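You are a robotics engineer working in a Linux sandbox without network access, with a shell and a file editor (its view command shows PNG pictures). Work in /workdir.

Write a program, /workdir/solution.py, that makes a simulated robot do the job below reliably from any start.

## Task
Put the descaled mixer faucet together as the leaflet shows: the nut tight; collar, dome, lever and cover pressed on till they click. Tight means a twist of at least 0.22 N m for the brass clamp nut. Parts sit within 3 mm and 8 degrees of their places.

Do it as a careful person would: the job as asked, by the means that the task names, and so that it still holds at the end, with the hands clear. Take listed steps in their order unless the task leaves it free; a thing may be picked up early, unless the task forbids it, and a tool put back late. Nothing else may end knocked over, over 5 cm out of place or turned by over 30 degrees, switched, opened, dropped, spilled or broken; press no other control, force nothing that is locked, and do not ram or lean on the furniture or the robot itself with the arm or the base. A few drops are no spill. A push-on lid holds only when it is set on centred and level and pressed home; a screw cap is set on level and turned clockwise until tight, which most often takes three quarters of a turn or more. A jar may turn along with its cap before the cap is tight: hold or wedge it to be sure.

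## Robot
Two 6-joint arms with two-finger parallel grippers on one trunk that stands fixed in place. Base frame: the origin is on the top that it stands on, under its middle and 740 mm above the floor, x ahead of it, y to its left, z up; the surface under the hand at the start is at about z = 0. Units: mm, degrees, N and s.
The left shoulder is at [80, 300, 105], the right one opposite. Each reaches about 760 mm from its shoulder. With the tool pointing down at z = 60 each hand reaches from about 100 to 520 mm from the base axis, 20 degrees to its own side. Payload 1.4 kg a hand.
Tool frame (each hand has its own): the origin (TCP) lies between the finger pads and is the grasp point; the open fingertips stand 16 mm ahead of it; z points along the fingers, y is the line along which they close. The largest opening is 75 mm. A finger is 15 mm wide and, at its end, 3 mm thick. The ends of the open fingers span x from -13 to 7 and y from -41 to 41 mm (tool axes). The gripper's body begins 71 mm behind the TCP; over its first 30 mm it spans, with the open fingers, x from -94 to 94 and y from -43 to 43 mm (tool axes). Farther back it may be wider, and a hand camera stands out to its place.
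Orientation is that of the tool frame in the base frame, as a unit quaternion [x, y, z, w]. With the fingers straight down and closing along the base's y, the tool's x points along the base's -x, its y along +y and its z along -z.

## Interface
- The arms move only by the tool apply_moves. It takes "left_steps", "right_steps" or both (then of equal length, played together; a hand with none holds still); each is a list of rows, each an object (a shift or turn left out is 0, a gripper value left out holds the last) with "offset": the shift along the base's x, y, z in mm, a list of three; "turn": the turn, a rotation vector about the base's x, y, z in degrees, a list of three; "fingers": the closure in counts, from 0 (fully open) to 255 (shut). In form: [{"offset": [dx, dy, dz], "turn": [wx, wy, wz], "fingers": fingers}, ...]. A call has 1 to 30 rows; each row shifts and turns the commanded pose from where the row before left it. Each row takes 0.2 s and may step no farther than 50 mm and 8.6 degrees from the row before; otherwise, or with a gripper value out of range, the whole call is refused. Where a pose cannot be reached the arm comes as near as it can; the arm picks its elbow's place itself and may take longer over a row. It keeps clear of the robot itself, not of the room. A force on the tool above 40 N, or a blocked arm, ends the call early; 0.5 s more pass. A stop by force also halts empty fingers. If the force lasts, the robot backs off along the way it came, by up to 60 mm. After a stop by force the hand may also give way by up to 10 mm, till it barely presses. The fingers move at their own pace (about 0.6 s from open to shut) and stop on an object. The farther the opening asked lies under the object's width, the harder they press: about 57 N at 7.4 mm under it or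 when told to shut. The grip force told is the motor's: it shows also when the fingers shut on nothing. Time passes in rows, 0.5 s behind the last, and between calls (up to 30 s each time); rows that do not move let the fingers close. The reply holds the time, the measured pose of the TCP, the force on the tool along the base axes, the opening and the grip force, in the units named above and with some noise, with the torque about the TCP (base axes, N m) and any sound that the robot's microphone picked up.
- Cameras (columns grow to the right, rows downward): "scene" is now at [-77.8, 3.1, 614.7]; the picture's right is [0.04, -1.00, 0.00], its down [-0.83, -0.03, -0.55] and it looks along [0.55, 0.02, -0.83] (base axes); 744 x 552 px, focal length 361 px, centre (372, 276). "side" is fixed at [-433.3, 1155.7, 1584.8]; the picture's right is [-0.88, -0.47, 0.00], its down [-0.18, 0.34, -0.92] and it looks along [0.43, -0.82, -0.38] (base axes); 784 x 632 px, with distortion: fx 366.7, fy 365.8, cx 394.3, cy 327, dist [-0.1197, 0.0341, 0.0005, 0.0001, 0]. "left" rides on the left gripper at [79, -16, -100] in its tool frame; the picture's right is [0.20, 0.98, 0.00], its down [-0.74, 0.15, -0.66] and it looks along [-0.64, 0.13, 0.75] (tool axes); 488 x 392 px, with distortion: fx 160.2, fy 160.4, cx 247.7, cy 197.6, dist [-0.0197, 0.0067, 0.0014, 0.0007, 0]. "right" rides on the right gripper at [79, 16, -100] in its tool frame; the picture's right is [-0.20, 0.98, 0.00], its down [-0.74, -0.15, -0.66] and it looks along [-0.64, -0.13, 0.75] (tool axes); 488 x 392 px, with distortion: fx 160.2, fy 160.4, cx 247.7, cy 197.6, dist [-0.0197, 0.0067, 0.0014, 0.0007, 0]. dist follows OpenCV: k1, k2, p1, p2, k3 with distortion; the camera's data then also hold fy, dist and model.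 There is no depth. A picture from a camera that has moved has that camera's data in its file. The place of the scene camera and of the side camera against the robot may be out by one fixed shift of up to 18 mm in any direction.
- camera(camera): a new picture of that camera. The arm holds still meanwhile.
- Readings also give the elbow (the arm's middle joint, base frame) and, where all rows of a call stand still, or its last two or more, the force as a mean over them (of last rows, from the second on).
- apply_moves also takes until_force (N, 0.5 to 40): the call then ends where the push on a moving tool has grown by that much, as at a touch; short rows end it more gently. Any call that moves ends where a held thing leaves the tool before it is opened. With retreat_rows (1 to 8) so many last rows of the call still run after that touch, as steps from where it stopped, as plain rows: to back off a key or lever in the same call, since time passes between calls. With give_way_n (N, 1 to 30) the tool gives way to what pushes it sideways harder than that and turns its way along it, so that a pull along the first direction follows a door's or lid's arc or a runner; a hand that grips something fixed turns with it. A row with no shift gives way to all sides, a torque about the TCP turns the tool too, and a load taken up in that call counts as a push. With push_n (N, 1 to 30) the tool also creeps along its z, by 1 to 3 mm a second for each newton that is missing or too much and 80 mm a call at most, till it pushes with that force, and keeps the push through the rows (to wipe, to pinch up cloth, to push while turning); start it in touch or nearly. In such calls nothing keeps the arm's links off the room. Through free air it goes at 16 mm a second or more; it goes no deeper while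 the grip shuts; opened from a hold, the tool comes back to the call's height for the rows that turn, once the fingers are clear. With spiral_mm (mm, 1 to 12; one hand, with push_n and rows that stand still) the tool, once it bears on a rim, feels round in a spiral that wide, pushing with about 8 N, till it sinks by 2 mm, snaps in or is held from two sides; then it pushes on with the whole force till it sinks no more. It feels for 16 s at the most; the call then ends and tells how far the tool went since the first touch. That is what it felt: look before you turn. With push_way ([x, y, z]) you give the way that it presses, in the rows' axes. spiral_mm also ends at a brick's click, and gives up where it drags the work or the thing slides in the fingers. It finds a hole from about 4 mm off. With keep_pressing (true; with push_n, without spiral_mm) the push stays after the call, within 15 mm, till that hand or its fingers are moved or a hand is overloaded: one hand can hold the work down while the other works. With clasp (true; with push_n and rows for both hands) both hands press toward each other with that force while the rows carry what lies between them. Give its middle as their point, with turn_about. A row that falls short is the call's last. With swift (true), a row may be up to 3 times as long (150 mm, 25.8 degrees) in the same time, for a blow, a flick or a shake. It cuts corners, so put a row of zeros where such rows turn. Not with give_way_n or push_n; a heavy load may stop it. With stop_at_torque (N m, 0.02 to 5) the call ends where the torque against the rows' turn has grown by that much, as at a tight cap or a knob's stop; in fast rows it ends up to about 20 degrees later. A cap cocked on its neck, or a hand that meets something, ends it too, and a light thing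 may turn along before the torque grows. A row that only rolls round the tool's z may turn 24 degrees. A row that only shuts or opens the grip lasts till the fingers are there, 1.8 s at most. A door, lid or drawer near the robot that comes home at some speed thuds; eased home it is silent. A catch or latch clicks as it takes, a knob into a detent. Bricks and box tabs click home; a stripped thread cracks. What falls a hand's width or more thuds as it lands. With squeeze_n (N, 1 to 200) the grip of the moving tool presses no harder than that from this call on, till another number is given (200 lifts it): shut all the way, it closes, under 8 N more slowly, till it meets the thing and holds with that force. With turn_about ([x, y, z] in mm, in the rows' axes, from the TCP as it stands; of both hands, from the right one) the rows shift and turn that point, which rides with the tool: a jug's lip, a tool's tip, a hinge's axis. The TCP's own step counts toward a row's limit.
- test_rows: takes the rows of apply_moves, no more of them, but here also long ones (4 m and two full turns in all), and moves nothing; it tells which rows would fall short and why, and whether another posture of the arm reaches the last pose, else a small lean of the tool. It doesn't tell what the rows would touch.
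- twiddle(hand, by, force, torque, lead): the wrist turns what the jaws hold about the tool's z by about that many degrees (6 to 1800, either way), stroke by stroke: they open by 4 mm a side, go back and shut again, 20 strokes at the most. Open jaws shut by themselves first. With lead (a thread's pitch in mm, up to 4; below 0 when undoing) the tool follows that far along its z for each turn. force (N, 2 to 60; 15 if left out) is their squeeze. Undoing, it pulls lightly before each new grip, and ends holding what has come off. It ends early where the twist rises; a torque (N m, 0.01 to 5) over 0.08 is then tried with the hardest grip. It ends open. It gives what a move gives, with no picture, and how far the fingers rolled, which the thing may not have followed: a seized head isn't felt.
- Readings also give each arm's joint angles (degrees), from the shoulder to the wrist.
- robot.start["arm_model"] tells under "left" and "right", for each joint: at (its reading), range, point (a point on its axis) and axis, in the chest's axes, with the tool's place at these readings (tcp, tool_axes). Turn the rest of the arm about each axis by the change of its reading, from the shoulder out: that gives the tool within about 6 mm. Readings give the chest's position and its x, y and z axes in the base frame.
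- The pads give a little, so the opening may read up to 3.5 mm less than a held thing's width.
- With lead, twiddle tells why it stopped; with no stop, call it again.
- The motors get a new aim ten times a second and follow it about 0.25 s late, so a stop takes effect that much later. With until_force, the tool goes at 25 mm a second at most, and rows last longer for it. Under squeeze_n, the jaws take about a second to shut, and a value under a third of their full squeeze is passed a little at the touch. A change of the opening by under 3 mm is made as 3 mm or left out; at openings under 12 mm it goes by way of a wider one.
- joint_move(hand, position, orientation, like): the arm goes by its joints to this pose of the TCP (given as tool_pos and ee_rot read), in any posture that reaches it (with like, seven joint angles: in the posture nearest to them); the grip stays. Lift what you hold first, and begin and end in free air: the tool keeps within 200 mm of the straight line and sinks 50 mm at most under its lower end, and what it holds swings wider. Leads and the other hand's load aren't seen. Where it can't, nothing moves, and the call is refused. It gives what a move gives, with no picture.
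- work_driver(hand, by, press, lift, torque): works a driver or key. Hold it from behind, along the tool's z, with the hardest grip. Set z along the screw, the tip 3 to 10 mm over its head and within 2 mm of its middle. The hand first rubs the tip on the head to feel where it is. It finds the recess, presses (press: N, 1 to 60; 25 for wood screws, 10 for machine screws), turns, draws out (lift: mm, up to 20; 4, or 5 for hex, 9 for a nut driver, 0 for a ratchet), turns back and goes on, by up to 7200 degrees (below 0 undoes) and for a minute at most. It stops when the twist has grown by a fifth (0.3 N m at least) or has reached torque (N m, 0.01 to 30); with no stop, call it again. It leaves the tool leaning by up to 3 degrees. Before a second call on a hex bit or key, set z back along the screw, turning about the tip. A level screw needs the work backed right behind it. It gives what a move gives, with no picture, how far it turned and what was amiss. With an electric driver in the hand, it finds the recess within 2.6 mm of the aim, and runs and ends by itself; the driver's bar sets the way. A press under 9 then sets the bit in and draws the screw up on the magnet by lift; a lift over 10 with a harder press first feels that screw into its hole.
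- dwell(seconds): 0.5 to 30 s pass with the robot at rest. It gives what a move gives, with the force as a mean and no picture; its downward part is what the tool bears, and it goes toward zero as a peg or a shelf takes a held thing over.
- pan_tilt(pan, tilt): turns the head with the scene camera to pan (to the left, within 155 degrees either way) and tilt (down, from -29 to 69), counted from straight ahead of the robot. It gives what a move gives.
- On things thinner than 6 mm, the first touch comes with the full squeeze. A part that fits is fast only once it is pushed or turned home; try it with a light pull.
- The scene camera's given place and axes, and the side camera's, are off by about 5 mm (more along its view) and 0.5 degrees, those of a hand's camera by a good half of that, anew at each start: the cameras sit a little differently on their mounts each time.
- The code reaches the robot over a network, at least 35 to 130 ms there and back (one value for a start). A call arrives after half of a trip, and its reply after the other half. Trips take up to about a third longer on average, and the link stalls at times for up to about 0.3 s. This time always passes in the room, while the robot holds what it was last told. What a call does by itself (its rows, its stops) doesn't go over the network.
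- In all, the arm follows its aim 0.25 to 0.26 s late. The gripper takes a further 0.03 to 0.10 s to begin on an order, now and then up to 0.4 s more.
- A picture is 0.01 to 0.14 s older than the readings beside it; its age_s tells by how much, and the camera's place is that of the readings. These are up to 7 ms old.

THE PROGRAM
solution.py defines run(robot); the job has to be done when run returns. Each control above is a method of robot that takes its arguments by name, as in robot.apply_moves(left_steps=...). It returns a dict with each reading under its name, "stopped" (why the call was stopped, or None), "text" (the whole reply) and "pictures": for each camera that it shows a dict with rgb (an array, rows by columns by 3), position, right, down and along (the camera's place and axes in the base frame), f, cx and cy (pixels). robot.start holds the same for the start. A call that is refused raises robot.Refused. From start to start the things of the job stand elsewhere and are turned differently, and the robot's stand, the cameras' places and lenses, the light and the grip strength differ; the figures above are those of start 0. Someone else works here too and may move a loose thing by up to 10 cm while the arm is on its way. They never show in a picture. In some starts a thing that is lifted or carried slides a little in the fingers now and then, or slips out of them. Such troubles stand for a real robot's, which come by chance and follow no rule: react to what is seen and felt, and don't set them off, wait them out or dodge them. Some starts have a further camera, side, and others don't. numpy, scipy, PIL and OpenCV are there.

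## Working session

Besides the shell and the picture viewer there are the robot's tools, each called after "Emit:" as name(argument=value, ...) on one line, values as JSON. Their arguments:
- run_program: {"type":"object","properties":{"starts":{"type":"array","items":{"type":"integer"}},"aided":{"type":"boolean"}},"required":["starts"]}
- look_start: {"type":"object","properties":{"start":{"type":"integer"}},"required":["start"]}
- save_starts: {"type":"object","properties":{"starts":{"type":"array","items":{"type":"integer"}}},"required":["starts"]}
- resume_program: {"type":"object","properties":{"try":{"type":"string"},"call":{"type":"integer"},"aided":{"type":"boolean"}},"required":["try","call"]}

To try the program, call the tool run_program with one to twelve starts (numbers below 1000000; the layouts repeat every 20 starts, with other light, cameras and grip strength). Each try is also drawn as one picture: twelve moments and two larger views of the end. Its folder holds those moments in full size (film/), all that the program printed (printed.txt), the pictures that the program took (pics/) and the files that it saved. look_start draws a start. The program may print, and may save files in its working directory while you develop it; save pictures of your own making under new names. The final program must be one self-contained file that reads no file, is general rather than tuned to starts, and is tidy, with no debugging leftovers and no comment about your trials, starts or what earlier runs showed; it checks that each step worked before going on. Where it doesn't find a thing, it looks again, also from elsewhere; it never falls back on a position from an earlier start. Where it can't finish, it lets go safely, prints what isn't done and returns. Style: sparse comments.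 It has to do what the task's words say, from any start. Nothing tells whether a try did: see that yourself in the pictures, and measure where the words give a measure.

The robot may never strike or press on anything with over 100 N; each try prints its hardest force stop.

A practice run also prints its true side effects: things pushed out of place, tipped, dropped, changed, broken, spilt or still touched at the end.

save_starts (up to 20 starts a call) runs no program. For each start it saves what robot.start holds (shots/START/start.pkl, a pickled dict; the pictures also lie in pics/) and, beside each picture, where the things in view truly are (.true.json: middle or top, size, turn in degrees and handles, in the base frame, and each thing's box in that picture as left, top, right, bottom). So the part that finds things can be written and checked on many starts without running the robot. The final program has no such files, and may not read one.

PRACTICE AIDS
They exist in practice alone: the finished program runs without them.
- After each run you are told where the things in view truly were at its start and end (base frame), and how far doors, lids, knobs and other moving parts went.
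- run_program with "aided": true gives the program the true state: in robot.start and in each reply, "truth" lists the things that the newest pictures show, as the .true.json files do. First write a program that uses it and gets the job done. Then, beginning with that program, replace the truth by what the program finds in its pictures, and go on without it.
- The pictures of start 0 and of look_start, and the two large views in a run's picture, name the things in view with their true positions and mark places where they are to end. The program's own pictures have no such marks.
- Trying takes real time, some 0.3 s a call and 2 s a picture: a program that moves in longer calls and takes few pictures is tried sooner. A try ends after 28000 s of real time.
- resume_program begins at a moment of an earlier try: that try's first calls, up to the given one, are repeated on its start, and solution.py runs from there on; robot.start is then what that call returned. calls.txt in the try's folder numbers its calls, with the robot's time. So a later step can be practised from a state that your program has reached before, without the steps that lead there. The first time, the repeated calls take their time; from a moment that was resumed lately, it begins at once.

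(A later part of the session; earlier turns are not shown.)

Emit:
run_program(starts=[249,250,251,252,253,254,255,256,257,258,259,260], aided=true)

```text
start 249: the program ran to its end; ended at 1005 s after 689 calls; force stops 0; side effects: none; picture: runs/031_start249/film.png
truly, at the start (base frame, mm): faucet body middle [350.0, 3.0, 80.0], turned -114.0 degrees; white glide ring middle [462.0, -222.0, 15.0], turned -98.0 degrees; black seal ring middle [443.0, -361.0, 15.0], turned -98.0 degrees; swivel spout middle [370.0, 345.0, 39.0], turned -90.0 degrees; black seal ring middle [378.0, -210.0, 15.0], turned -98.0 degrees; white glide ring middle [359.0, -349.0, 15.0], turned -98.0 degrees; blue mixer cartridge middle [277.0, -273.0, 41.0], turned -8.0 degrees; chrome collar middle [292.0, -198.0, 10.0], turned -98.0 degrees; brass clamp nut middle [270.0, -347.0, 18.0], turned -98.0 degrees; chrome dome middle [451.0, 210.0, 21.0], turned -90.0 degrees; mixer lever middle [308.0, 255.0, 20.0], turned -90.0 degrees; grey screw cover middle [278.0, 192.0, 10.0], turned -90.0 degrees; orange tray middle [363.0, 280.0, 17.0], turned -90.0 degrees; yellow tray middle [369.0, -280.0, 6.0], turned -98.0 degrees; faucet leaflet middle [627.0, 306.0, 133.0], turned -89.0 degrees; address label middle [340.0, 550.0, -225.0], turned -90.0 degrees
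truly, at the end (base frame, mm): faucet body middle [350.0, 3.0, 80.0], turned -114.0 degrees; white glide ring middle [350.0, 3.0, 77.0], turned -71.0 degrees; black seal ring middle [350.0, 3.0, 128.0], turned -41.0 degrees; swivel spout middle [337.0, 73.0, 119.0], turned -169.0 degrees; black seal ring middle [350.0, 3.0, 82.0], turned -74.0 degrees; white glide ring middle [350.0, 4.0, 133.0], turned -43.0 degrees; blue mixer cartridge middle [349.0, 3.0, 163.0], turned -114.0 degrees; chrome collar middle [350.0, 3.0, 142.0], turned -95.0 degrees; brass clamp nut middle [350.0, 3.0, 163.0], turned -55.0 degrees; chrome dome middle [350.0, 3.0, 165.0], turned -122.0 degrees; mixer lever middle [320.0, 16.0, 199.0], turned -114.0 degrees; grey screw cover middle [350.0, 3.0, 215.0], turned -109.0 degrees; orange tray middle [363.0, 280.0, 17.0], turned -90.0 degrees; yellow tray middle [369.0, -280.0, 6.0], turned -98.0 degrees; faucet leaflet middle [627.0, 306.0, 133.0], turned -89.0 degrees
The faucet is put together.

start 250: the program ran to its end; ended at 1117 s after 764 calls; force stops 0; side effects: none; picture: runs/031_start250/film.png
truly, at the start (base frame, mm): faucet body middle [376.0, -4.0, 80.0], turned -85.0 degrees; white glide ring middle [482.0, -216.0, 15.0], turned -94.0 degrees; black seal ring middle [472.0, -356.0, 15.0], turned -94.0 degrees; swivel spout middle [370.0, 345.0, 39.0], turned -90.0 degrees; black seal ring middle [397.0, -210.0, 15.0], turned -94.0 degrees; white glide ring middle [387.0, -350.0, 15.0], turned -94.0 degrees; blue mixer cartridge middle [300.0, -280.0, 41.0], turned -4.0 degrees; chrome collar middle [310.0, -204.0, 10.0], turned -94.0 degrees; brass clamp nut middle [299.0, -354.0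, 18.0], turned -94.0 degrees; chrome dome middle [451.0, 210.0, 21.0], turned -90.0 degrees; mixer lever middle [308.0, 255.0, 20.0], turned -90.0 degrees; orange tray middle [363.0, 280.0, 17.0], turned -90.0 degrees; yellow tray middle [392.0, -280.0, 6.0], turned -94.0 degrees; faucet leaflet middle [618.0, 279.0, 133.0], turned -92.0 degrees
truly, at the end (base frame, mm): faucet body middle [376.0, -5.0, 80.0], turned -85.0 degrees; white glide ring middle [377.0, -5.0, 77.0], turned -62.0 degrees; black seal ring middle [376.0, -5.0, 128.0], turned -39.0 degrees; swivel spout middle [330.0, 49.0, 119.0], turned -139.0 degrees; black seal ring middle [377.0, -4.0, 82.0], turned -58.0 degrees; white glide ring middle [376.0, -5.0, 133.0], turned -41.0 degrees; blue mixer cartridge middle [375.0, -5.0, 163.0], turned -86.0 degrees; chrome collar middle [376.0, -5.0, 142.0], turned -51.0 degrees; brass clamp nut middle [376.0, -5.0, 163.0], turned -55.0 degrees; chrome dome middle [376.0, -5.0, 165.0], turned -121.0 degrees; mixer lever middle [344.0, -7.0, 199.0], turned -85.0 degrees; grey screw cover middle [376.0, -5.0, 215.0], turned -56.0 degrees; orange tray middle [366.0, 280.0, 17.0], turned -90.0 degrees; yellow tray middle [393.0, -280.0, 6.0], turned -94.0 degrees; faucet leaflet middle [618.0, 279.0, 133.0], turned -92.0 degrees
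The faucet is put together.

start 251: the program ran to its end; ended at 1115 s after 772 calls; force stops 0; side effects: none; picture: runs/031_start251/film.png
truly, at the start (base frame, mm): faucet body middle [347.0, -35.0, 80.0], turned -72.0 degrees; white glide ring middle [437.0, -245.0, 15.0], turned -83.0 degrees; black seal ring middle [455.0, -384.0, 15.0], turned -83.0 degrees; swivel spout middle [370.0, 295.0, 39.0], turned -90.0 degrees; black seal ring middle [353.0, -255.0, 15.0], turned -83.0 degrees; white glide ring middle [371.0, -394.0, 15.0], turned -83.0 degrees; blue mixer cartridge middle [271.0, -343.0, 41.0], turned 7.0 degrees; chrome collar middle [267.0, -267.0, 10.0], turned -83.0 degrees; brass clamp nut middle [285.0, -415.0, 18.0], turned -83.0 degrees; chrome dome middle [451.0, 160.0, 21.0], turned -90.0 degrees; mixer lever middle [308.0, 205.0, 20.0], turned -90.0 degrees; orange tray middle [363.0, 230.0, 17.0], turned -90.0 degrees; yellow tray middle [362.0, -325.0, 6.0], turned -83.0 degrees; faucet leaflet middle [616.0, 217.0, 133.0], turned -88.0 degrees; label feeder middle [366.0, 500.0, -262.0], turned -90.0 degrees
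truly, at the end (base frame, mm): faucet body middle [347.0, -35.0, 80.0], turned -72.0 degrees; white glide ring middle [347.0, -35.0, 133.0], turned -47.0 degrees; black seal ring middle [348.0, -35.0, 128.0], turned -26.0 degrees; swivel spout middle [291.0, 8.0, 119.0], turned -127.0 degrees; black seal ring middle [347.0, -36.0, 82.0], turned -46.0 degrees; white glide ring middle [348.0, -35.0, 77.0], turned -23.0 degrees; blue mixer cartridge middle [345.0, -36.0, 163.0], turned -71.0 degrees; chrome collar middle [347.0, -35.0, 142.0], turned -38.0 degrees; brass clamp nut middle [347.0, -35.0, 163.0], turned -21.0 degrees; chrome dome middle [347.0, -35.0, 165.0], turned -119.0 degrees; mixer lever middle [316.0, -46.0, 199.0], turned -71.0 degrees; grey screw cover middle [347.0, -35.0, 215.0], turned -104.0 degrees; yellow tray middle [362.0, -325.0, 6.0], turned -83.0 degrees; orange tray middle [363.0, 230.0, 17.0], turned -90.0 degrees; faucet leaflet middle [616.0, 217.0, 133.0], turned -88.0 degrees
The faucet is put together.

start 252: the program ran to its end; ended at 1195 s after 869 calls; force stops 0; side effects: none; picture: runs/031_start252/film.png
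truly, at the start (base frame, mm): faucet body middle [354.0, -3.0, 80.0], turned -81.0 degrees; white glide ring middle [414.0, -192.0, 15.0], turned -89.0 degrees; black seal ring middle [417.0, -332.0, 15.0], turned -89.0 degrees; swivel spout middle [320.0, 345.0, 39.0], turned -90.0 degrees; black seal ring middle [329.0, -194.0, 15.0], turned -89.0 degrees; white glide ring middle [332.0, -334.0, 15.0], turned -89.0 degrees; blue mixer cartridge middle [239.0, -272.0, 41.0], turned 1.0 degrees; chrome collar middle [242.0, -195.0, 10.0], turned -89.0 degrees; brass clamp nut middle [245.0, -345.0, 18.0], turned -89.0 degrees; chrome dome middle [401.0, 210.0, 21.0], turned -90.0 degrees; mixer lever middle [258.0, 255.0, 20.0], turned -90.0 degrees; yellow tray middle [331.0, -264.0, 6.0], turned -89.0 degrees; orange tray middle [313.0, 280.0, 17.0], turned -90.0 degrees; faucet leaflet middle [562.0, 312.0, 133.0], turned -90.0 degrees; address label middle [290.0, 550.0, -225.0], turned -90.0 degrees
truly, at the end (base frame, mm): faucet body middle [354.0, -4.0, 80.0], turned -81.0 degrees; white glide ring middle [355.0, -4.0, 77.0], turned -55.0 degrees; black seal ring middle [354.0, -3.0, 128.0], turned -36.0 degrees; swivel spout middle [305.0, 48.0, 119.0], turned -136.0 degrees; black seal ring middle [355.0, -4.0, 82.0], turned -59.0 degrees; white glide ring middle [354.0, -4.0, 133.0], turned -36.0 degrees; blue mixer cartridge middle [353.0, -3.0, 163.0], turned -81.0 degrees; chrome collar middle [354.0, -4.0, 142.0], turned -52.0 degrees; brass clamp nut middle [354.0, -4.0, 163.0], turned -26.0 degrees; chrome dome middle [354.0, -4.0, 165.0], turned -119.0 degrees; mixer lever middle [321.0, -8.0, 199.0], turned -82.0 degrees; grey screw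 cover middle [354.0, -3.0, 215.0], turned -59.0 degrees; orange tray middle [313.0, 280.0, 17.0], turned -90.0 degrees; yellow tray middle [331.0, -264.0, 6.0], turned -89.0 degrees; faucet leaflet middle [562.0, 312.0, 133.0], turned -90.0 degrees
The faucet is put together.

start 253: the program ran to its end; ended at 1191 s after 830 calls; force stops 0; side effects: none; picture: runs/031_start253/film.png
truly, at the start (base frame, mm): faucet body middle [377.0, 14.0, 80.0], turned -111.0 degrees; white glide ring middle [447.0, -208.0, 15.0], turned -89.0 degrees; black seal ring middle [449.0, -348.0, 15.0], turned -89.0 degrees; swivel spout middle [370.0, 345.0, 39.0], turned -90.0 degrees; black seal ring middle [362.0, -210.0, 15.0], turned -89.0 degrees; white glide ring middle [364.0, -350.0, 15.0], turned -89.0 degrees; blue mixer cartridge middle [271.0, -287.0, 41.0], turned 1.0 degrees; chrome collar middle [275.0, -211.0, 10.0], turned -89.0 degrees; brass clamp nut middle [276.0, -361.0, 18.0], turned -89.0 degrees; chrome dome middle [451.0, 210.0, 21.0], turned -90.0 degrees; mixer lever middle [308.0, 255.0, 20.0], turned -90.0 degrees; grey screw cover middle [278.0, 192.0, 10.0], turned -90.0 degrees; orange tray middle [363.0, 280.0, 17.0], turned -90.0 degrees; yellow tray middle [363.0, -280.0, 6.0], turned -89.0 degrees; faucet leaflet middle [610.0, 306.0, 133.0], turned -90.0 degrees; address label middle [340.0, 550.0, -225.0], turned -90.0 degrees
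truly, at the end (base frame, mm): faucet body middle [377.0, 14.0, 80.0], turned -111.0 degrees; white glide ring middle [377.0, 14.0, 77.0], turned -57.0 degrees; black seal ring middle [377.0, 14.0, 128.0], turned -32.0 degrees; swivel spout middle [361.0, 83.0, 119.0], turned -167.0 degrees; black seal ring middle [377.0, 13.0, 82.0], turned -62.0 degrees; white glide ring middle [377.0, 14.0, 133.0], turned -35.0 degrees; blue mixer cartridge middle [376.0, 15.0, 163.0], turned -111.0 degrees; chrome collar middle [377.0, 14.0, 142.0], turned -47.0 degrees; brass clamp nut middle [377.0, 14.0, 163.0], turned -38.0 degrees; chrome dome middle [377.0, 14.0, 165.0], turned -99.0 degrees; mixer lever middle [347.0, 26.0, 199.0], turned -111.0 degrees; grey screw cover middle [377.0, 14.0, 215.0], turned -105.0 degrees; yellow tray middle [362.0, -280.0, 6.0], turned -89.0 degrees; orange tray middle [363.0, 280.0, 17.0], turned -90.0 degrees; faucet leaflet middle [610.0, 306.0, 133.0], turned -90.0 degrees
The faucet is put together.

start 254: the program ran to its end; ended at 1123 s after 742 calls; force stops 0; side effects: none; picture: runs/031_start254/film.png
truly, at the start (base frame, mm): faucet body middle [348.0, -3.0, 80.0], turned -107.0 degrees; white glide ring middle [456.0, -221.0, 15.0], turned -98.0 degrees; black seal ring middle [437.0, -360.0, 15.0], turned -98.0 degrees; swivel spout middle [374.0, 343.0, 39.0], turned -90.0 degrees; black seal ring middle [372.0, -209.0, 15.0], turned -98.0 degrees; white glide ring middle [352.0, -348.0, 15.0], turned -98.0 degrees; blue mixer cartridge middle [270.0, -272.0, 41.0], turned -8.0 degrees; chrome collar middle [286.0, -197.0, 10.0], turned -98.0 degrees; brass clamp nut middle [264.0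, -346.0, 18.0], turned -98.0 degrees; chrome dome middle [454.0, 208.0, 21.0], turned -90.0 degrees; mixer lever middle [311.0, 253.0, 20.0], turned -90.0 degrees; grey screw cover middle [281.0, 190.0, 10.0], turned -90.0 degrees; orange tray middle [366.0, 278.0, 17.0], turned -90.0 degrees; yellow tray middle [362.0, -279.0, 6.0], turned -98.0 degrees; faucet leaflet middle [618.0, 277.0, 133.0], turned -91.0 degrees; address label middle [340.0, 550.0, -225.0], turned -90.0 degrees
truly, at the end (base frame, mm): faucet body middle [348.0, -4.0, 80.0], turned -107.0 degrees; white glide ring middle [348.0, -4.0, 77.0], turned -64.0 degrees; black seal ring middle [348.0, -3.0, 128.0], turned -44.0 degrees; swivel spout middle [324.0, 63.0, 119.0], turned -160.0 degrees; black seal ring middle [348.0, -4.0, 82.0], turned -64.0 degrees; white glide ring middle [348.0, -3.0, 133.0], turned -43.0 degrees; blue mixer cartridge middle [347.0, -3.0, 163.0], turned -107.0 degrees; chrome collar middle [348.0, -4.0, 142.0], turned -97.0 degrees; brass clamp nut middle [348.0, -4.0, 163.0], turned -45.0 degrees; chrome dome middle [348.0, -4.0, 165.0], turned -124.0 degrees; mixer lever middle [317.0, 7.0, 199.0], turned -108.0 degrees; grey screw cover middle [348.0, -4.0, 215.0], turned -80.0 degrees; orange tray middle [366.0, 278.0, 17.0], turned -90.0 degrees; yellow tray middle [364.0, -278.0, 6.0], turned -98.0 degrees; faucet leaflet middle [618.0, 277.0, 133.0], turned -91.0 degrees
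The faucet is put together.

start 255: the program ran to its end; ended at 1105 s after 797 calls; force stops 0; side effects: none; picture: runs/031_start255/film.png
truly, at the start (base frame, mm): faucet body middle [368.0, -43.0, 80.0], turned -71.0 degrees; white glide ring middle [456.0, -279.0, 15.0], turned -99.0 degrees; black seal ring middle [434.0, -418.0, 15.0], turned -99.0 degrees; swivel spout middle [368.0, 291.0, 39.0], turned -89.0 degrees; black seal ring middle [372.0, -266.0, 15.0], turned -99.0 degrees; white glide ring middle [350.0, -404.0, 15.0], turned -99.0 degrees; blue mixer cartridge middle [269.0, -327.0, 41.0], turned -9.0 degrees; chrome collar middle [286.0, -252.0, 10.0], turned -99.0 degrees; brass clamp nut middle [261.0, -400.0, 18.0], turned -99.0 degrees; chrome dome middle [452.0, 158.0, 21.0], turned -89.0 degrees; mixer lever middle [308.0, 199.0, 20.0], turned -89.0 degrees; yellow tray middle [361.0, -335.0, 6.0], turned -99.0 degrees; orange tray middle [362.0, 226.0, 17.0], turned -89.0 degrees; faucet leaflet middle [630.0, 247.0, 133.0], turned -91.0 degrees; address label middle [340.0, 500.0, -225.0], turned -90.0 degrees; cream tray middle [405.0, 290.0, -294.0], turned -90.0 degrees
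truly, at the end (base frame, mm): faucet body middle [368.0, -43.0, 80.0], turned -71.0 degrees; white glide ring middle [369.0, -44.0, 77.0], turned -77.0 degrees; black seal ring middle [368.0, -43.0, 128.0], turned -30.0 degrees; swivel spout middle [310.0, -2.0, 119.0], turned -125.0 degrees; black seal ring middle [369.0, -43.0, 82.0], turned -66.0 degrees; white glide ring middle [368.0, -43.0, 133.0], turned -42.0 degrees; blue mixer cartridge middle [367.0, -44.0, 163.0], turned -71.0 degrees; chrome collar middle [368.0, -43.0, 142.0], turned -52.0 degrees; brass clamp nut middle [368.0, -43.0, 163.0], turned -49.0 degrees; chrome dome middle [368.0, -43.0, 165.0], turned -115.0 degrees; mixer lever middle [338.0, -55.0, 199.0], turned -70.0 degrees; grey screw cover middle [369.0, -43.0, 215.0], turned -101.0 degrees; yellow tray middle [362.0, -335.0, 6.0], turned -99.0 degrees; orange tray middle [362.0, 226.0, 17.0], turned -89.0 degrees; faucet leaflet middle [630.0, 247.0, 133.0], turned -91.0 degrees
The faucet is put together.

start 256: the program ran to its end; ended at 1047 s after 726 calls; force stops 0; side effects: none; picture: runs/031_start256/film.png
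truly, at the start (base frame, mm): faucet body middle [356.0, 11.0, 80.0], turned -81.0 degrees; white glide ring middle [443.0, -178.0, 15.0], turned -80.0 degrees; black seal ring middle [467.0, -316.0, 15.0], turned -80.0 degrees; swivel spout middle [370.0, 345.0, 39.0], turned -90.0 degrees; black seal ring middle [359.0, -193.0, 15.0], turned -80.0 degrees; white glide ring middle [383.0, -331.0, 15.0], turned -80.0 degrees; blue mixer cartridge middle [282.0, -283.0, 41.0], turned 10.0 degrees; chrome collar middle [274.0, -207.0, 10.0], turned -80.0 degrees; brass clamp nut middle [298.0, -355.0, 18.0], turned -80.0 degrees; chrome dome middle [451.0, 210.0, 21.0], turned -90.0 degrees; mixer lever middle [308.0, 255.0, 20.0], turned -90.0 degrees; grey screw cover middle [278.0, 192.0, 10.0], turned -90.0 degrees; orange tray middle [363.0, 280.0, 17.0], turned -90.0 degrees; yellow tray middle [371.0, -262.0, 6.0], turned -80.0 degrees; faucet leaflet middle [622.0, 287.0, 133.0], turned -93.0 degrees
truly, at the end (base frame, mm): faucet body middle [273.0, 16.0, 80.0], turned -80.0 degrees; white glide ring middle [273.0, 16.0, 77.0], turned -43.0 degrees; black seal ring middle [274.0, 16.0, 82.0], turned -11.0 degrees; swivel spout middle [224.0, 67.0, 119.0], turned -136.0 degrees; black seal ring middle [273.0, 16.0, 128.0], turned -35.0 degrees; white glide ring middle [273.0, 16.0, 133.0], turned -30.0 degrees; blue mixer cartridge middle [271.0, 16.0, 163.0], turned -81.0 degrees; chrome collar middle [273.0, 16.0, 142.0], turned -38.0 degrees; brass clamp nut middle [273.0, 16.0, 163.0], turned -26.0 degrees; chrome dome middle [273.0, 16.0, 165.0], turned -130.0 degrees; mixer lever middle [240.0, 12.0, 199.0], turned -82.0 degrees; grey screw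 cover middle [273.0, 16.0, 215.0], turned -116.0 degrees; orange tray middle [363.0, 280.0, 17.0], turned -90.0 degrees; yellow tray middle [371.0, -262.0, 6.0], turned -80.0 degrees; faucet leaflet middle [622.0, 287.0, 133.0], turned -93.0 degrees
The faucet is put together.

start 257: the program ran to its end; ended at 1102 s after 720 calls; force stops 0; side effects: none; picture: runs/031_start257/film.png
truly, at the start (base frame, mm): faucet body middle [361.0, -31.0, 80.0], turned -84.0 degrees; white glide ring middle [451.0, -262.0, 15.0], turned -89.0 degrees; black seal ring middle [454.0, -402.0, 15.0], turned -89.0 degrees; swivel spout middle [370.0, 295.0, 39.0], turned -90.0 degrees; black seal ring middle [367.0, -264.0, 15.0], turned -89.0 degrees; white glide ring middle [369.0, -404.0, 15.0], turned -89.0 degrees; blue mixer cartridge middle [276.0, -342.0, 41.0], turned 1.0 degrees; chrome collar middle [280.0, -265.0, 10.0], turned -89.0 degrees; brass clamp nut middle [281.0, -415.0, 18.0], turned -89.0 degrees; chrome dome middle [451.0, 160.0, 21.0], turned -90.0 degrees; mixer lever middle [308.0, 205.0, 20.0], turned -90.0 degrees; yellow tray middle [368.0, -334.0, 6.0], turned -89.0 degrees; orange tray middle [363.0, 230.0, 17.0], turned -90.0 degrees; faucet leaflet middle [625.0, 219.0, 133.0], turned -91.0 degrees
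truly, at the end (base frame, mm): faucet body middle [361.0, -31.0, 80.0], turned -84.0 degrees; white glide ring middle [361.0, -32.0, 77.0], turned -53.0 degrees; black seal ring middle [360.0, -31.0, 128.0], turned -25.0 degrees; swivel spout middle [315.0, 23.0, 119.0], turned -140.0 degrees; black seal ring middle [360.0, -32.0, 82.0], turned -50.0 degrees; white glide ring middle [360.0, -31.0, 133.0], turned -40.0 degrees; blue mixer cartridge middle [359.0, -31.0, 163.0], turned -85.0 degrees; chrome collar middle [361.0, -31.0, 142.0], turned -56.0 degrees; brass clamp nut middle [361.0, -31.0, 163.0], turned -37.0 degrees; chrome dome middle [361.0, -31.0, 165.0], turned -118.0 degrees; mixer lever middle [327.0, -35.0, 199.0], turned -84.0 degrees; grey screw cover middle [360.0, -31.0, 215.0], turned -72.0 degrees; orange tray middle [363.0, 230.0, 17.0], turned -90.0 degrees; yellow tray middle [368.0, -334.0, 6.0], turned -89.0 degrees; faucet leaflet middle [625.0, 219.0, 133.0], turned -91.0 degrees
The faucet is put together.

start 258: the program ran to its end; ended at 1174 s after 823 calls; force stops 0; side effects: none; picture: runs/031_start258/film.png
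truly, at the start (base frame, mm): faucet body middle [378.0, 5.0, 80.0], turned -103.0 degrees; white glide ring middle [454.0, -207.0, 15.0], turned -92.0 degrees; black seal ring middle [450.0, -347.0, 15.0], turned -92.0 degrees; swivel spout middle [370.0, 345.0, 39.0], turned -90.0 degrees; black seal ring middle [369.0, -205.0, 15.0], turned -92.0 degrees; white glide ring middle [365.0, -345.0, 15.0], turned -92.0 degrees; blue mixer cartridge middle [275.0, -278.0, 41.0], turned -2.0 degrees; chrome collar middle [282.0, -202.0, 10.0], turned -92.0 degrees; brass clamp nut middle [277.0, -352.0, 18.0], turned -92.0 degrees; chrome dome middle [451.0, 210.0, 21.0], turned -90.0 degrees; mixer lever middle [308.0, 255.0, 20.0], turned -90.0 degrees; grey screw cover middle [278.0, 192.0, 10.0], turned -90.0 degrees; orange tray middle [363.0, 280.0, 17.0], turned -90.0 degrees; yellow tray middle [367.0, -275.0, 6.0], turned -92.0 degrees; faucet leaflet middle [629.0, 288.0, 133.0], turned -91.0 degrees; address label middle [340.0, 550.0, -225.0], turned -90.0 degrees
truly, at the end (base frame, mm): faucet body middle [378.0, 5.0, 80.0], turned -103.0 degrees; white glide ring middle [378.0, 5.0, 133.0], turned -62.0 degrees; black seal ring middle [378.0, 4.0, 128.0], turned -44.0 degrees; swivel spout middle [347.0, 68.0, 119.0], turned -154.0 degrees; black seal ring middle [378.0, 4.0, 82.0], turned -52.0 degrees; white glide ring middle [378.0, 4.0, 77.0], turned -29.0 degrees; blue mixer cartridge middle [377.0, 5.0, 163.0], turned -104.0 degrees; chrome collar middle [378.0, 5.0, 142.0], turned -92.0 degrees; brass clamp nut middle [378.0, 5.0, 163.0], turned -49.0 degrees; chrome dome middle [378.0, 5.0, 165.0], turned -121.0 degrees; mixer lever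 middle [346.0, 13.0, 199.0], turned -104.0 degrees; grey screw cover middle [378.0, 5.0, 215.0], turned -86.0 degrees; orange tray middle [363.0, 280.0, 17.0], turned -90.0 degrees; yellow tray middle [368.0, -274.0, 6.0], turned -92.0 degrees; faucet leaflet middle [629.0, 288.0, 133.0], turned -91.0 degrees
The faucet is put together.

start 259: the program ran to its end; ended at 1290 s after 871 calls; force stops 1, the hardest at 40 N; side effects: none; picture: runs/031_start259/film.png
truly, at the start (base frame, mm): faucet body middle [320.0, -138.0, 80.0], turned -85.0 degrees; white glide ring middle [416.0, -349.0, 15.0], turned -92.0 degrees; black seal ring middle [411.0, -489.0, 15.0], turned -92.0 degrees; swivel spout middle [320.0, 195.0, 39.0], turned -90.0 degrees; black seal ring middle [331.0, -346.0, 15.0], turned -92.0 degrees; white glide ring middle [327.0, -486.0, 15.0], turned -92.0 degrees; blue mixer cartridge middle [237.0, -419.0, 41.0], turned -2.0 degrees; chrome collar middle [244.0, -343.0, 10.0], turned -92.0 degrees; brass clamp nut middle [238.0, -493.0, 18.0], turned -92.0 degrees; chrome dome middle [401.0, 60.0, 21.0], turned -90.0 degrees; mixer lever middle [258.0, 105.0, 20.0], turned -90.0 degrees; yellow tray middle [329.0, -416.0, 6.0], turned -92.0 degrees; orange tray middle [313.0, 130.0, 17.0], turned -90.0 degrees; faucet leaflet middle [573.0, 129.0, 133.0], turned -93.0 degrees; address label middle [290.0, 400.0, -225.0], turned -90.0 degrees; label feeder middle [316.0, 400.0, -262.0], turned -90.0 degrees
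truly, at the end (base frame, mm): faucet body middle [320.0, -138.0, 80.0], turned -85.0 degrees; white glide ring middle [320.0, -138.0, 133.0], turned -52.0 degrees; black seal ring middle [320.0, -139.0, 128.0], turned -22.0 degrees; swivel spout middle [274.0, -84.0, 119.0], turned -140.0 degrees; black seal ring middle [320.0, -138.0, 82.0], turned -41.0 degrees; white glide ring middle [320.0, -139.0, 77.0], turned -15.0 degrees; blue mixer cartridge middle [319.0, -139.0, 163.0], turned -85.0 degrees; chrome collar middle [320.0, -138.0, 142.0], turned -27.0 degrees; brass clamp nut middle [320.0, -138.0, 163.0], turned -26.0 degrees; chrome dome middle [320.0, -138.0, 165.0], turned -116.0 degrees; mixer lever middle [287.0, -141.0, 199.0], turned -86.0 degrees; grey screw cover middle [320.0, -138.0, 215.0], turned -92.0 degrees; yellow tray middle [329.0, -416.0, 6.0], turned -92.0 degrees; orange tray middle [313.0, 130.0, 17.0], turned -90.0 degrees; faucet leaflet middle [573.0, 129.0, 133.0], turned -93.0 degrees; address label middle [290.0, 400.0, -225.0], turned -90.0 degrees
The faucet is put together.

start 260: the program ran to its end; ended at 1297 s after 850 calls; force stops 0; side effects: none; picture: runs/031_start260/film.png
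truly, at the start (base frame, mm): faucet body middle [335.0, 11.0, 80.0], turned -115.0 degrees; white glide ring middle [446.0, -201.0, 15.0], turned -92.0 degrees; black seal ring middle [440.0, -341.0, 15.0], turned -92.0 degrees; swivel spout middle [370.0, 345.0, 39.0], turned -90.0 degrees; black seal ring middle [361.0, -197.0, 15.0], turned -92.0 degrees; white glide ring middle [355.0, -337.0, 15.0], turned -92.0 degrees; blue mixer cartridge middle [266.0, -269.0, 41.0], turned -2.0 degrees; chrome collar middle [274.0, -193.0, 10.0], turned -92.0 degrees; brass clamp nut middle [267.0, -343.0, 18.0], turned -92.0 degrees; chrome dome middle [451.0, 210.0, 21.0], turned -90.0 degrees; mixer lever middle [308.0, 255.0, 20.0], turned -90.0 degrees; orange tray middle [363.0, 280.0, 17.0], turned -90.0 degrees; yellow tray middle [358.0, -267.0, 6.0], turned -92.0 degrees; faucet leaflet middle [623.0, 303.0, 133.0], turned -92.0 degrees
truly, at the end (base frame, mm): faucet body middle [335.0, 11.0, 80.0], turned -115.0 degrees; white glide ring middle [335.0, 10.0, 77.0], turned -63.0 degrees; black seal ring middle [335.0, 11.0, 128.0], turned -33.0 degrees; swivel spout middle [323.0, 81.0, 119.0], turned -170.0 degrees; black seal ring middle [335.0, 10.0, 82.0], turned -41.0 degrees; white glide ring middle [335.0, 11.0, 133.0], turned -36.0 degrees; blue mixer cartridge middle [334.0, 12.0, 163.0], turned -116.0 degrees; chrome collar middle [335.0, 11.0, 142.0], turned -91.0 degrees; brass clamp nut middle [335.0, 11.0, 163.0], turned -35.0 degrees; chrome dome middle [335.0, 11.0, 165.0], turned -124.0 degrees; mixer lever middle [306.0, 26.0, 199.0], turned -117.0 degrees; grey screw cover middle [335.0, 11.0, 215.0], turned -90.0 degrees; orange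 tray middle [363.0, 280.0, 17.0], turned -90.0 degrees; yellow tray middle [358.0, -267.0, 6.0], turned -92.0 degrees; faucet leaflet middle [623.0, 303.0, 133.0], turned -92.0 degrees
The faucet is put together.
```

```bash
cd /workdir; cat build.sh; wc -l src/*.py dev/z_dev.py; ls runs | tail -20; [ -d old/src_031 ] || cp -r src old/src_031
```

```text
#!/bin/bash
cd /workdir; cat src/[a-y]_*.py dev/z_dev.py dev/${1:-main1}.py > solution.py; python -m py_compile solution.py
   97 src/a_geometry.py
  152 src/b_shapes.py
  114 src/c_parts.py
  253 src/d_seeing.py
  257 src/e_arm.py
  218 src/f_scene.py
  572 src/g_job.py
   81 dev/z_dev.py
 1744 total
031_start252
031_start253
031_start254
031_start255
031_start256
031_start257
031_start258
031_start259
031_start260
re_012_start12
re_012_start5
re_017_start0
re_023_start0
re_024_start0
re_026_start108
re_028_start212
re_028_start217
re_028_start220
re_028_start222
re_x
```

```bash
cd /workdir; for d in runs/031_*; do echo "== $d"; grep -n -i -E "SETBACK|BLOCKED|WEDGED|tamped|swivel|lost|slip|stuck|force stop|Unseated|Unseen" $d/printed.txt | cut -c1-170 | head -14; done
```

```text
== runs/031_start249
== runs/031_start250
== runs/031_start251
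== runs/031_start252
== runs/031_start253
== runs/031_start254
== runs/031_start255
== runs/031_start256
== runs/031_start257
== runs/031_start258
== runs/031_start259
== runs/031_start260
```

```bash
cd /workdir; ls runs/031_start249 | head -20; for d in runs/031_*; do echo "== $d $(wc -l < $d/log.txt)"; grep -n -i -E "SETBACK|BLOCKED|WEDGED|tamped|swivel|lost|slip|stuck|force stop|Unseated|Unseen" $d/log.txt | cut -c1-170 | head -14; done
```

```text
calls.pkl
calls.txt
ck_0.pkl
ck_0a.pkl
ck_1.pkl
ck_10.pkl
ck_10a.pkl
ck_1a.pkl
ck_2.pkl
ck_2a.pkl
ck_3.pkl
ck_3a.pkl
ck_4.pkl
ck_4a.pkl
ck_5.pkl
ck_5a.pkl
ck_6.pkl
ck_6a.pkl
ck_7.pkl
ck_7a.pkl
== runs/031_start249 172
43:[177] swivel spou on [-0.1 -0.1 85.4] t0.3 y-49.6 TRUE [ 0 -1 81] t2 y-45 | body.76 | body.72 #30 met=0.57
44:[193] swivel spou on [-0.2  0.4 84.9] t0.3 y-50.1 TRUE [ 1 -1 81] t2 y-51 | body.65 | body.71 #31 met=0.54
45:[207] swivel spou on [-0.2 -0.1 84.9] t0.4 y-55.0 TRUE [ 1 -1 81] t2 y-55 | body.66 | body.72 #32 met=0.58
== runs/031_start250 186
42:[184] swivel spou on [ 0.2  0.  85.4] t0.7 y-54.4 TRUE [ 0  0 81] t2 y-54 | body.70 | body.71 #29 met=0.6
48:[202] SETBACK the grip missed the black seal ring
165:[680] SETBACK the cover slid in the grip
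179:[734] BLOCKED cove on [ -0.7  -0.3 211.1] t0.5 y27.7
== runs/031_start251 184
20:[71] WEDGED WR on [  4.3   2.2 152.9] t1.1 y35.1
21:[73] WEDGED WR on [  3.5   2.2 153.7] t1.2 y35.2
22:[75] WEDGED WR on [  4.2   2.  154.3] t2.7 y35.1
23:[77] WEDGED WR on [  4.5   0.5 152.8] t1.3 y35.3
24:[79] WEDGED WR on [  3.8   1.9 153. ] t1.5 y34.8
26:[103] tamped tip=[ -3.6   4.1 161.1] swing=-7.1 wanted=-7.1 inset=2.2 arm=left
29:[125] tamped tip=[ 0.1 -0.7 82. ] swing=-18.4 wanted=-18.4 inset=1.1 arm=left
42:[195] tamped tip=[ 2.6  0.8 86.5] swing=33.0 wanted=33.0 inset=0.0 arm=left
57:[252] swivel spou on [ 0.2 -0.7 85.3] t0.4 y-54.0 TRUE [ 0 -1 81] t1 y-54 | body.70 | body.73 #33 met=0.55
== runs/031_start252 216
45:[206] swivel spou on [ 0.2 -0.3 85.2] t0.5 y-62.4 TRUE [-1 -1 81] t2 y-62 | body.60 | body.71 #32 met=0.51
46:[223] swivel spou on [-0.1 -0.3 85.4] t0.1 y-55.8 TRUE [ 0  0 81] t2 y-56 | body.60 | body.71 #33 met=0.54
82:[332] SETBACK the grip missed the collar
182:[774] SETBACK the cover slid in the grip
185:[792] SETBACK the cover is not where it was
200:[813] SETBACK the grip missed the cover
== runs/031_start253 186
19:[72] BLOCKED WR on [  0.6  -1.8 159.1] t0.2 y53.6
34:[156] tamped tip=[ 0.4  0.1 88.4] swing=-43.4 wanted=-43.4 inset=2.0 arm=right
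49:[222] swivel spou on [-0.2 -0.1 84.8] t0.6 y-56.0 TRUE [ 0  0 81] t2 y-57 | body.73 | body.74 #33 met=0.59
60:[285] tamped tip=[  1.6  -0.2 132.2] swing=38.8 wanted=38.8 inset=0.0 arm=left
84:[375] BLOCKED coll on [ -2.1  -6.1 159.8] t2.9 y63.5
88:[403] BLOCKED coll on [  0.5  -1.5 158. ] t1.3 y63.7
== runs/031_start254 177
32:[157] tamped tip=[ 0.3  1.5 86.9] swing=6.4 wanted=6.4 inset=0.11 arm=left
47:[219] swivel spou on [-0.2  0.1 85.1] t0.6 y-52.9 TRUE [ 0 -1 81] t2 y-53 | body.64 | body.72 #32 met=0.62
87:[352] SETBACK the cartridge is not where it was
89:[361] SETBACK the cartridge is not where it was
== runs/031_start255 198
44:[186] swivel spou on [ 0.3 -0.8 84.9] t0.4 y-39.1 TRUE [ 0  0 81] t2 y-40 | body.68 | body.78 #31 met=0.57
45:[200] swivel spou on [-0.7 -0.7 84.7] t0.4 y-54.1 TRUE [ 0 -1 81] t2 y-54 | body.65 | body.81 #32 met=0.56
149:[617] BLOCKED leve on [ -1.9   0.8 196.9] t0.3 y-0.1
155:[641] BLOCKED leve on [ -1.2   2.  197.6] t1.7 y0.0
161:[664] BLOCKED leve on [ -0.3   0.8 198.8] t1.4 y0.1
167:[689] BLOCKED leve on [ -0.3   0.3 198.8] t1.6 y-0.0
173:[713] BLOCKED leve on [ -1.9   1.7 197.3] t1.8 y0.2
== runs/031_start256 178
30:[148] tamped tip=[-0.4  0.1 86.9] swing=-3.3 wanted=-3.3 inset=0.0 arm=left
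45:[209] swivel spou on [ 0.1 -0.  84.6] t0.2 y-55.8 TRUE [ 0  0 81] t2 y-56 | body.75 | body.76 #30 met=0.62
52:[228] SETBACK the grip missed the black seal ring
== runs/031_start257 193
43:[175] swivel spou on [ 0.1 -0.6 85.1] t0.1 y-56.8 TRUE [ 1  0 81] t2 y-56 | body.73 | body.70 #30 met=0.58
49:[191] SETBACK the grip missed the black seal ring
105:[360] SETBACK the grip missed the cartridge
189:    apply_moves stopped: stopped in row 5 (left hand): the arm was blocked; the commanded pose is now the measured one | heard: snap stopped in row 5 (left hand): the
== runs/031_start258 187
43:[191] swivel spou on [ 0.2 -0.1 84.8] t0.7 y-68.3 TRUE [ 0  0 81] t2 y-61 | body.76 | body.73 #30 met=0.59
44:[205] swivel spou on [ 0.5  0.6 86. ] t0.8 y-44.5 TRUE [ 0 -1 81] t2 y-49 | body.73 | body.75 #31 met=0.59
45:[219] swivel spou on [ 0.3  0.5 85.5] t0.3 y-60.6 TRUE [ 0  0 81] t2 y-59 | body.72 | body.75 #32 met=0.6
46:[233] swivel spou on [-0.3 -0.1 84.5] t0.3 y-59.3 TRUE [ 1  0 81] t2 y-55 | body.76 | body.73 #33 met=0.58
47:[242] SETBACK the spout does not point the right way
49:[252] swivel spou on [ 0.1  0.1 84.5] t0.6 y-54.5 TRUE [ 0 -1 81] t2 y-51 | body.75 | body.76 #35 met=0.59
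81:[381] BLOCKED coll on [ -0.5  -0.4 158.2] t1.5 y10.6
161:[739] BLOCKED leve on [ -1.4   0.3 197.9] t1.8 y0.1
== runs/031_start259 208
29:[135] tamped tip=[ -2.5   4.6 161. ] swing=25.3 wanted=25.3 inset=0.0 arm=left
33:[155] tamped tip=[ -5.1   9.1 172.1] swing=16.1 wanted=16.1 inset=0.0 arm=left
46:[212] BLOCKED spou on [ -3.3   2.7 159.5] t2.6 y-55.1
52:[254] swivel spou on [ 0.1 -0.4 85.1] t0.6 y-54.9 TRUE [ 1  0 81] t2 y-55 | body.68 | body.75 #33 met=0.58
163:[722] WEDGED leve on [ -3.3  -2.3 196.4] t1.8 y0.0
180:    apply_moves stopped: stopped in row 5 (left hand): the arm was blocked; the commanded pose is now the measured one | stopped in row 5 (left hand): the arm was blo
182:    apply_moves stopped: stopped in row 8 (left hand): the arm was blocked; the commanded pose is now the measured one | stopped in row 8 (left hand): the arm was blo
184:    apply_moves stopped: stopped in row 8 (left hand): the arm was blocked; the commanded pose is now the measured one | stopped in row 8 (left hand): the arm was blo
186:[790] BLOCKED cove on [  0.4   2.4 213.6] t0.4 y0.7
191:    apply_moves stopped: stopped in row 5 (left hand): the arm was blocked; the commanded pose is now the measured one | stopped in row 5 (left hand): the arm was blo
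193:    apply_moves stopped: stopped in row 8 (left hand): the arm was blocked; the commanded pose is now the measured one | stopped in row 8 (left hand): the arm was blo
195:    apply_moves stopped: stopped in row 8 (left hand): the arm was blocked; the commanded pose is now the measured one | stopped in row 8 (left hand): the arm was blo
197:[824] BLOCKED cove on [ -1.7   3.8 210.7] t0.5 y1.0
202:    apply_moves stopped: stopped in row 5 (left hand): the arm was blocked; the commanded pose is now the measured one | stopped in row 5 (left hand): the arm was blo
== runs/031_start260 203
42:[176] WEDGED spou on [ -0.   -0.  127.8] t1.1 y-54.7
43:[178] WEDGED spou on [  1.2   1.1 128. ] t1.0 y-55.2
44:[181] WEDGED spou on [ -0.6   0.4 130.7] t3.5 y-54.9
47:[199] swivel spou on [ 0.1 -0.  85.3] t0.6 y-63.2 TRUE [ 0  0 81] t2 y-57 | body.68 | body.75 #31 met=0.55
48:[214] swivel spou on [-0.1 -0.1 85.1] t0.4 y-49.4 TRUE [ 1  0 81] t2 y-50 | body.62 | body.73 #32 met=0.57
49:[228] swivel spou on [-0.2 -0.6 84.9] t0.6 y-54.5 TRUE [ 0 -1 81] t2 y-55 | body.63 | body.72 #33 met=0.57
60:[275] tamped tip=[  2.   -2.  165.6] swing=-41.8 wanted=-41.8 inset=6.6 arm=right
63:[296] tamped tip=[ -0.3 -10.7 157.3] swing=-50.4 wanted=-50.4 inset=3.4 arm=right
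66:[323] tamped tip=[ -1.4  -0.6 133.1] swing=45.6 wanted=45.6 inset=0.62 arm=left
188:    apply_moves stopped: stopped in row 5 (left hand): the arm was blocked; the commanded pose is now the measured one | stopped in row 5 (left hand): the arm was blo
190:    apply_moves stopped: stopped in row 8 (left hand): the arm was blocked; the commanded pose is now the measured one | stopped in row 8 (left hand): the arm was blo
192:    apply_moves stopped: stopped in row 8 (left hand): the arm was blocked; the commanded pose is now the measured one | stopped in row 8 (left hand): the arm was blo
194:[817] BLOCKED cove on [ -1.7   1.5 214.1] t0.7 y25.6
```

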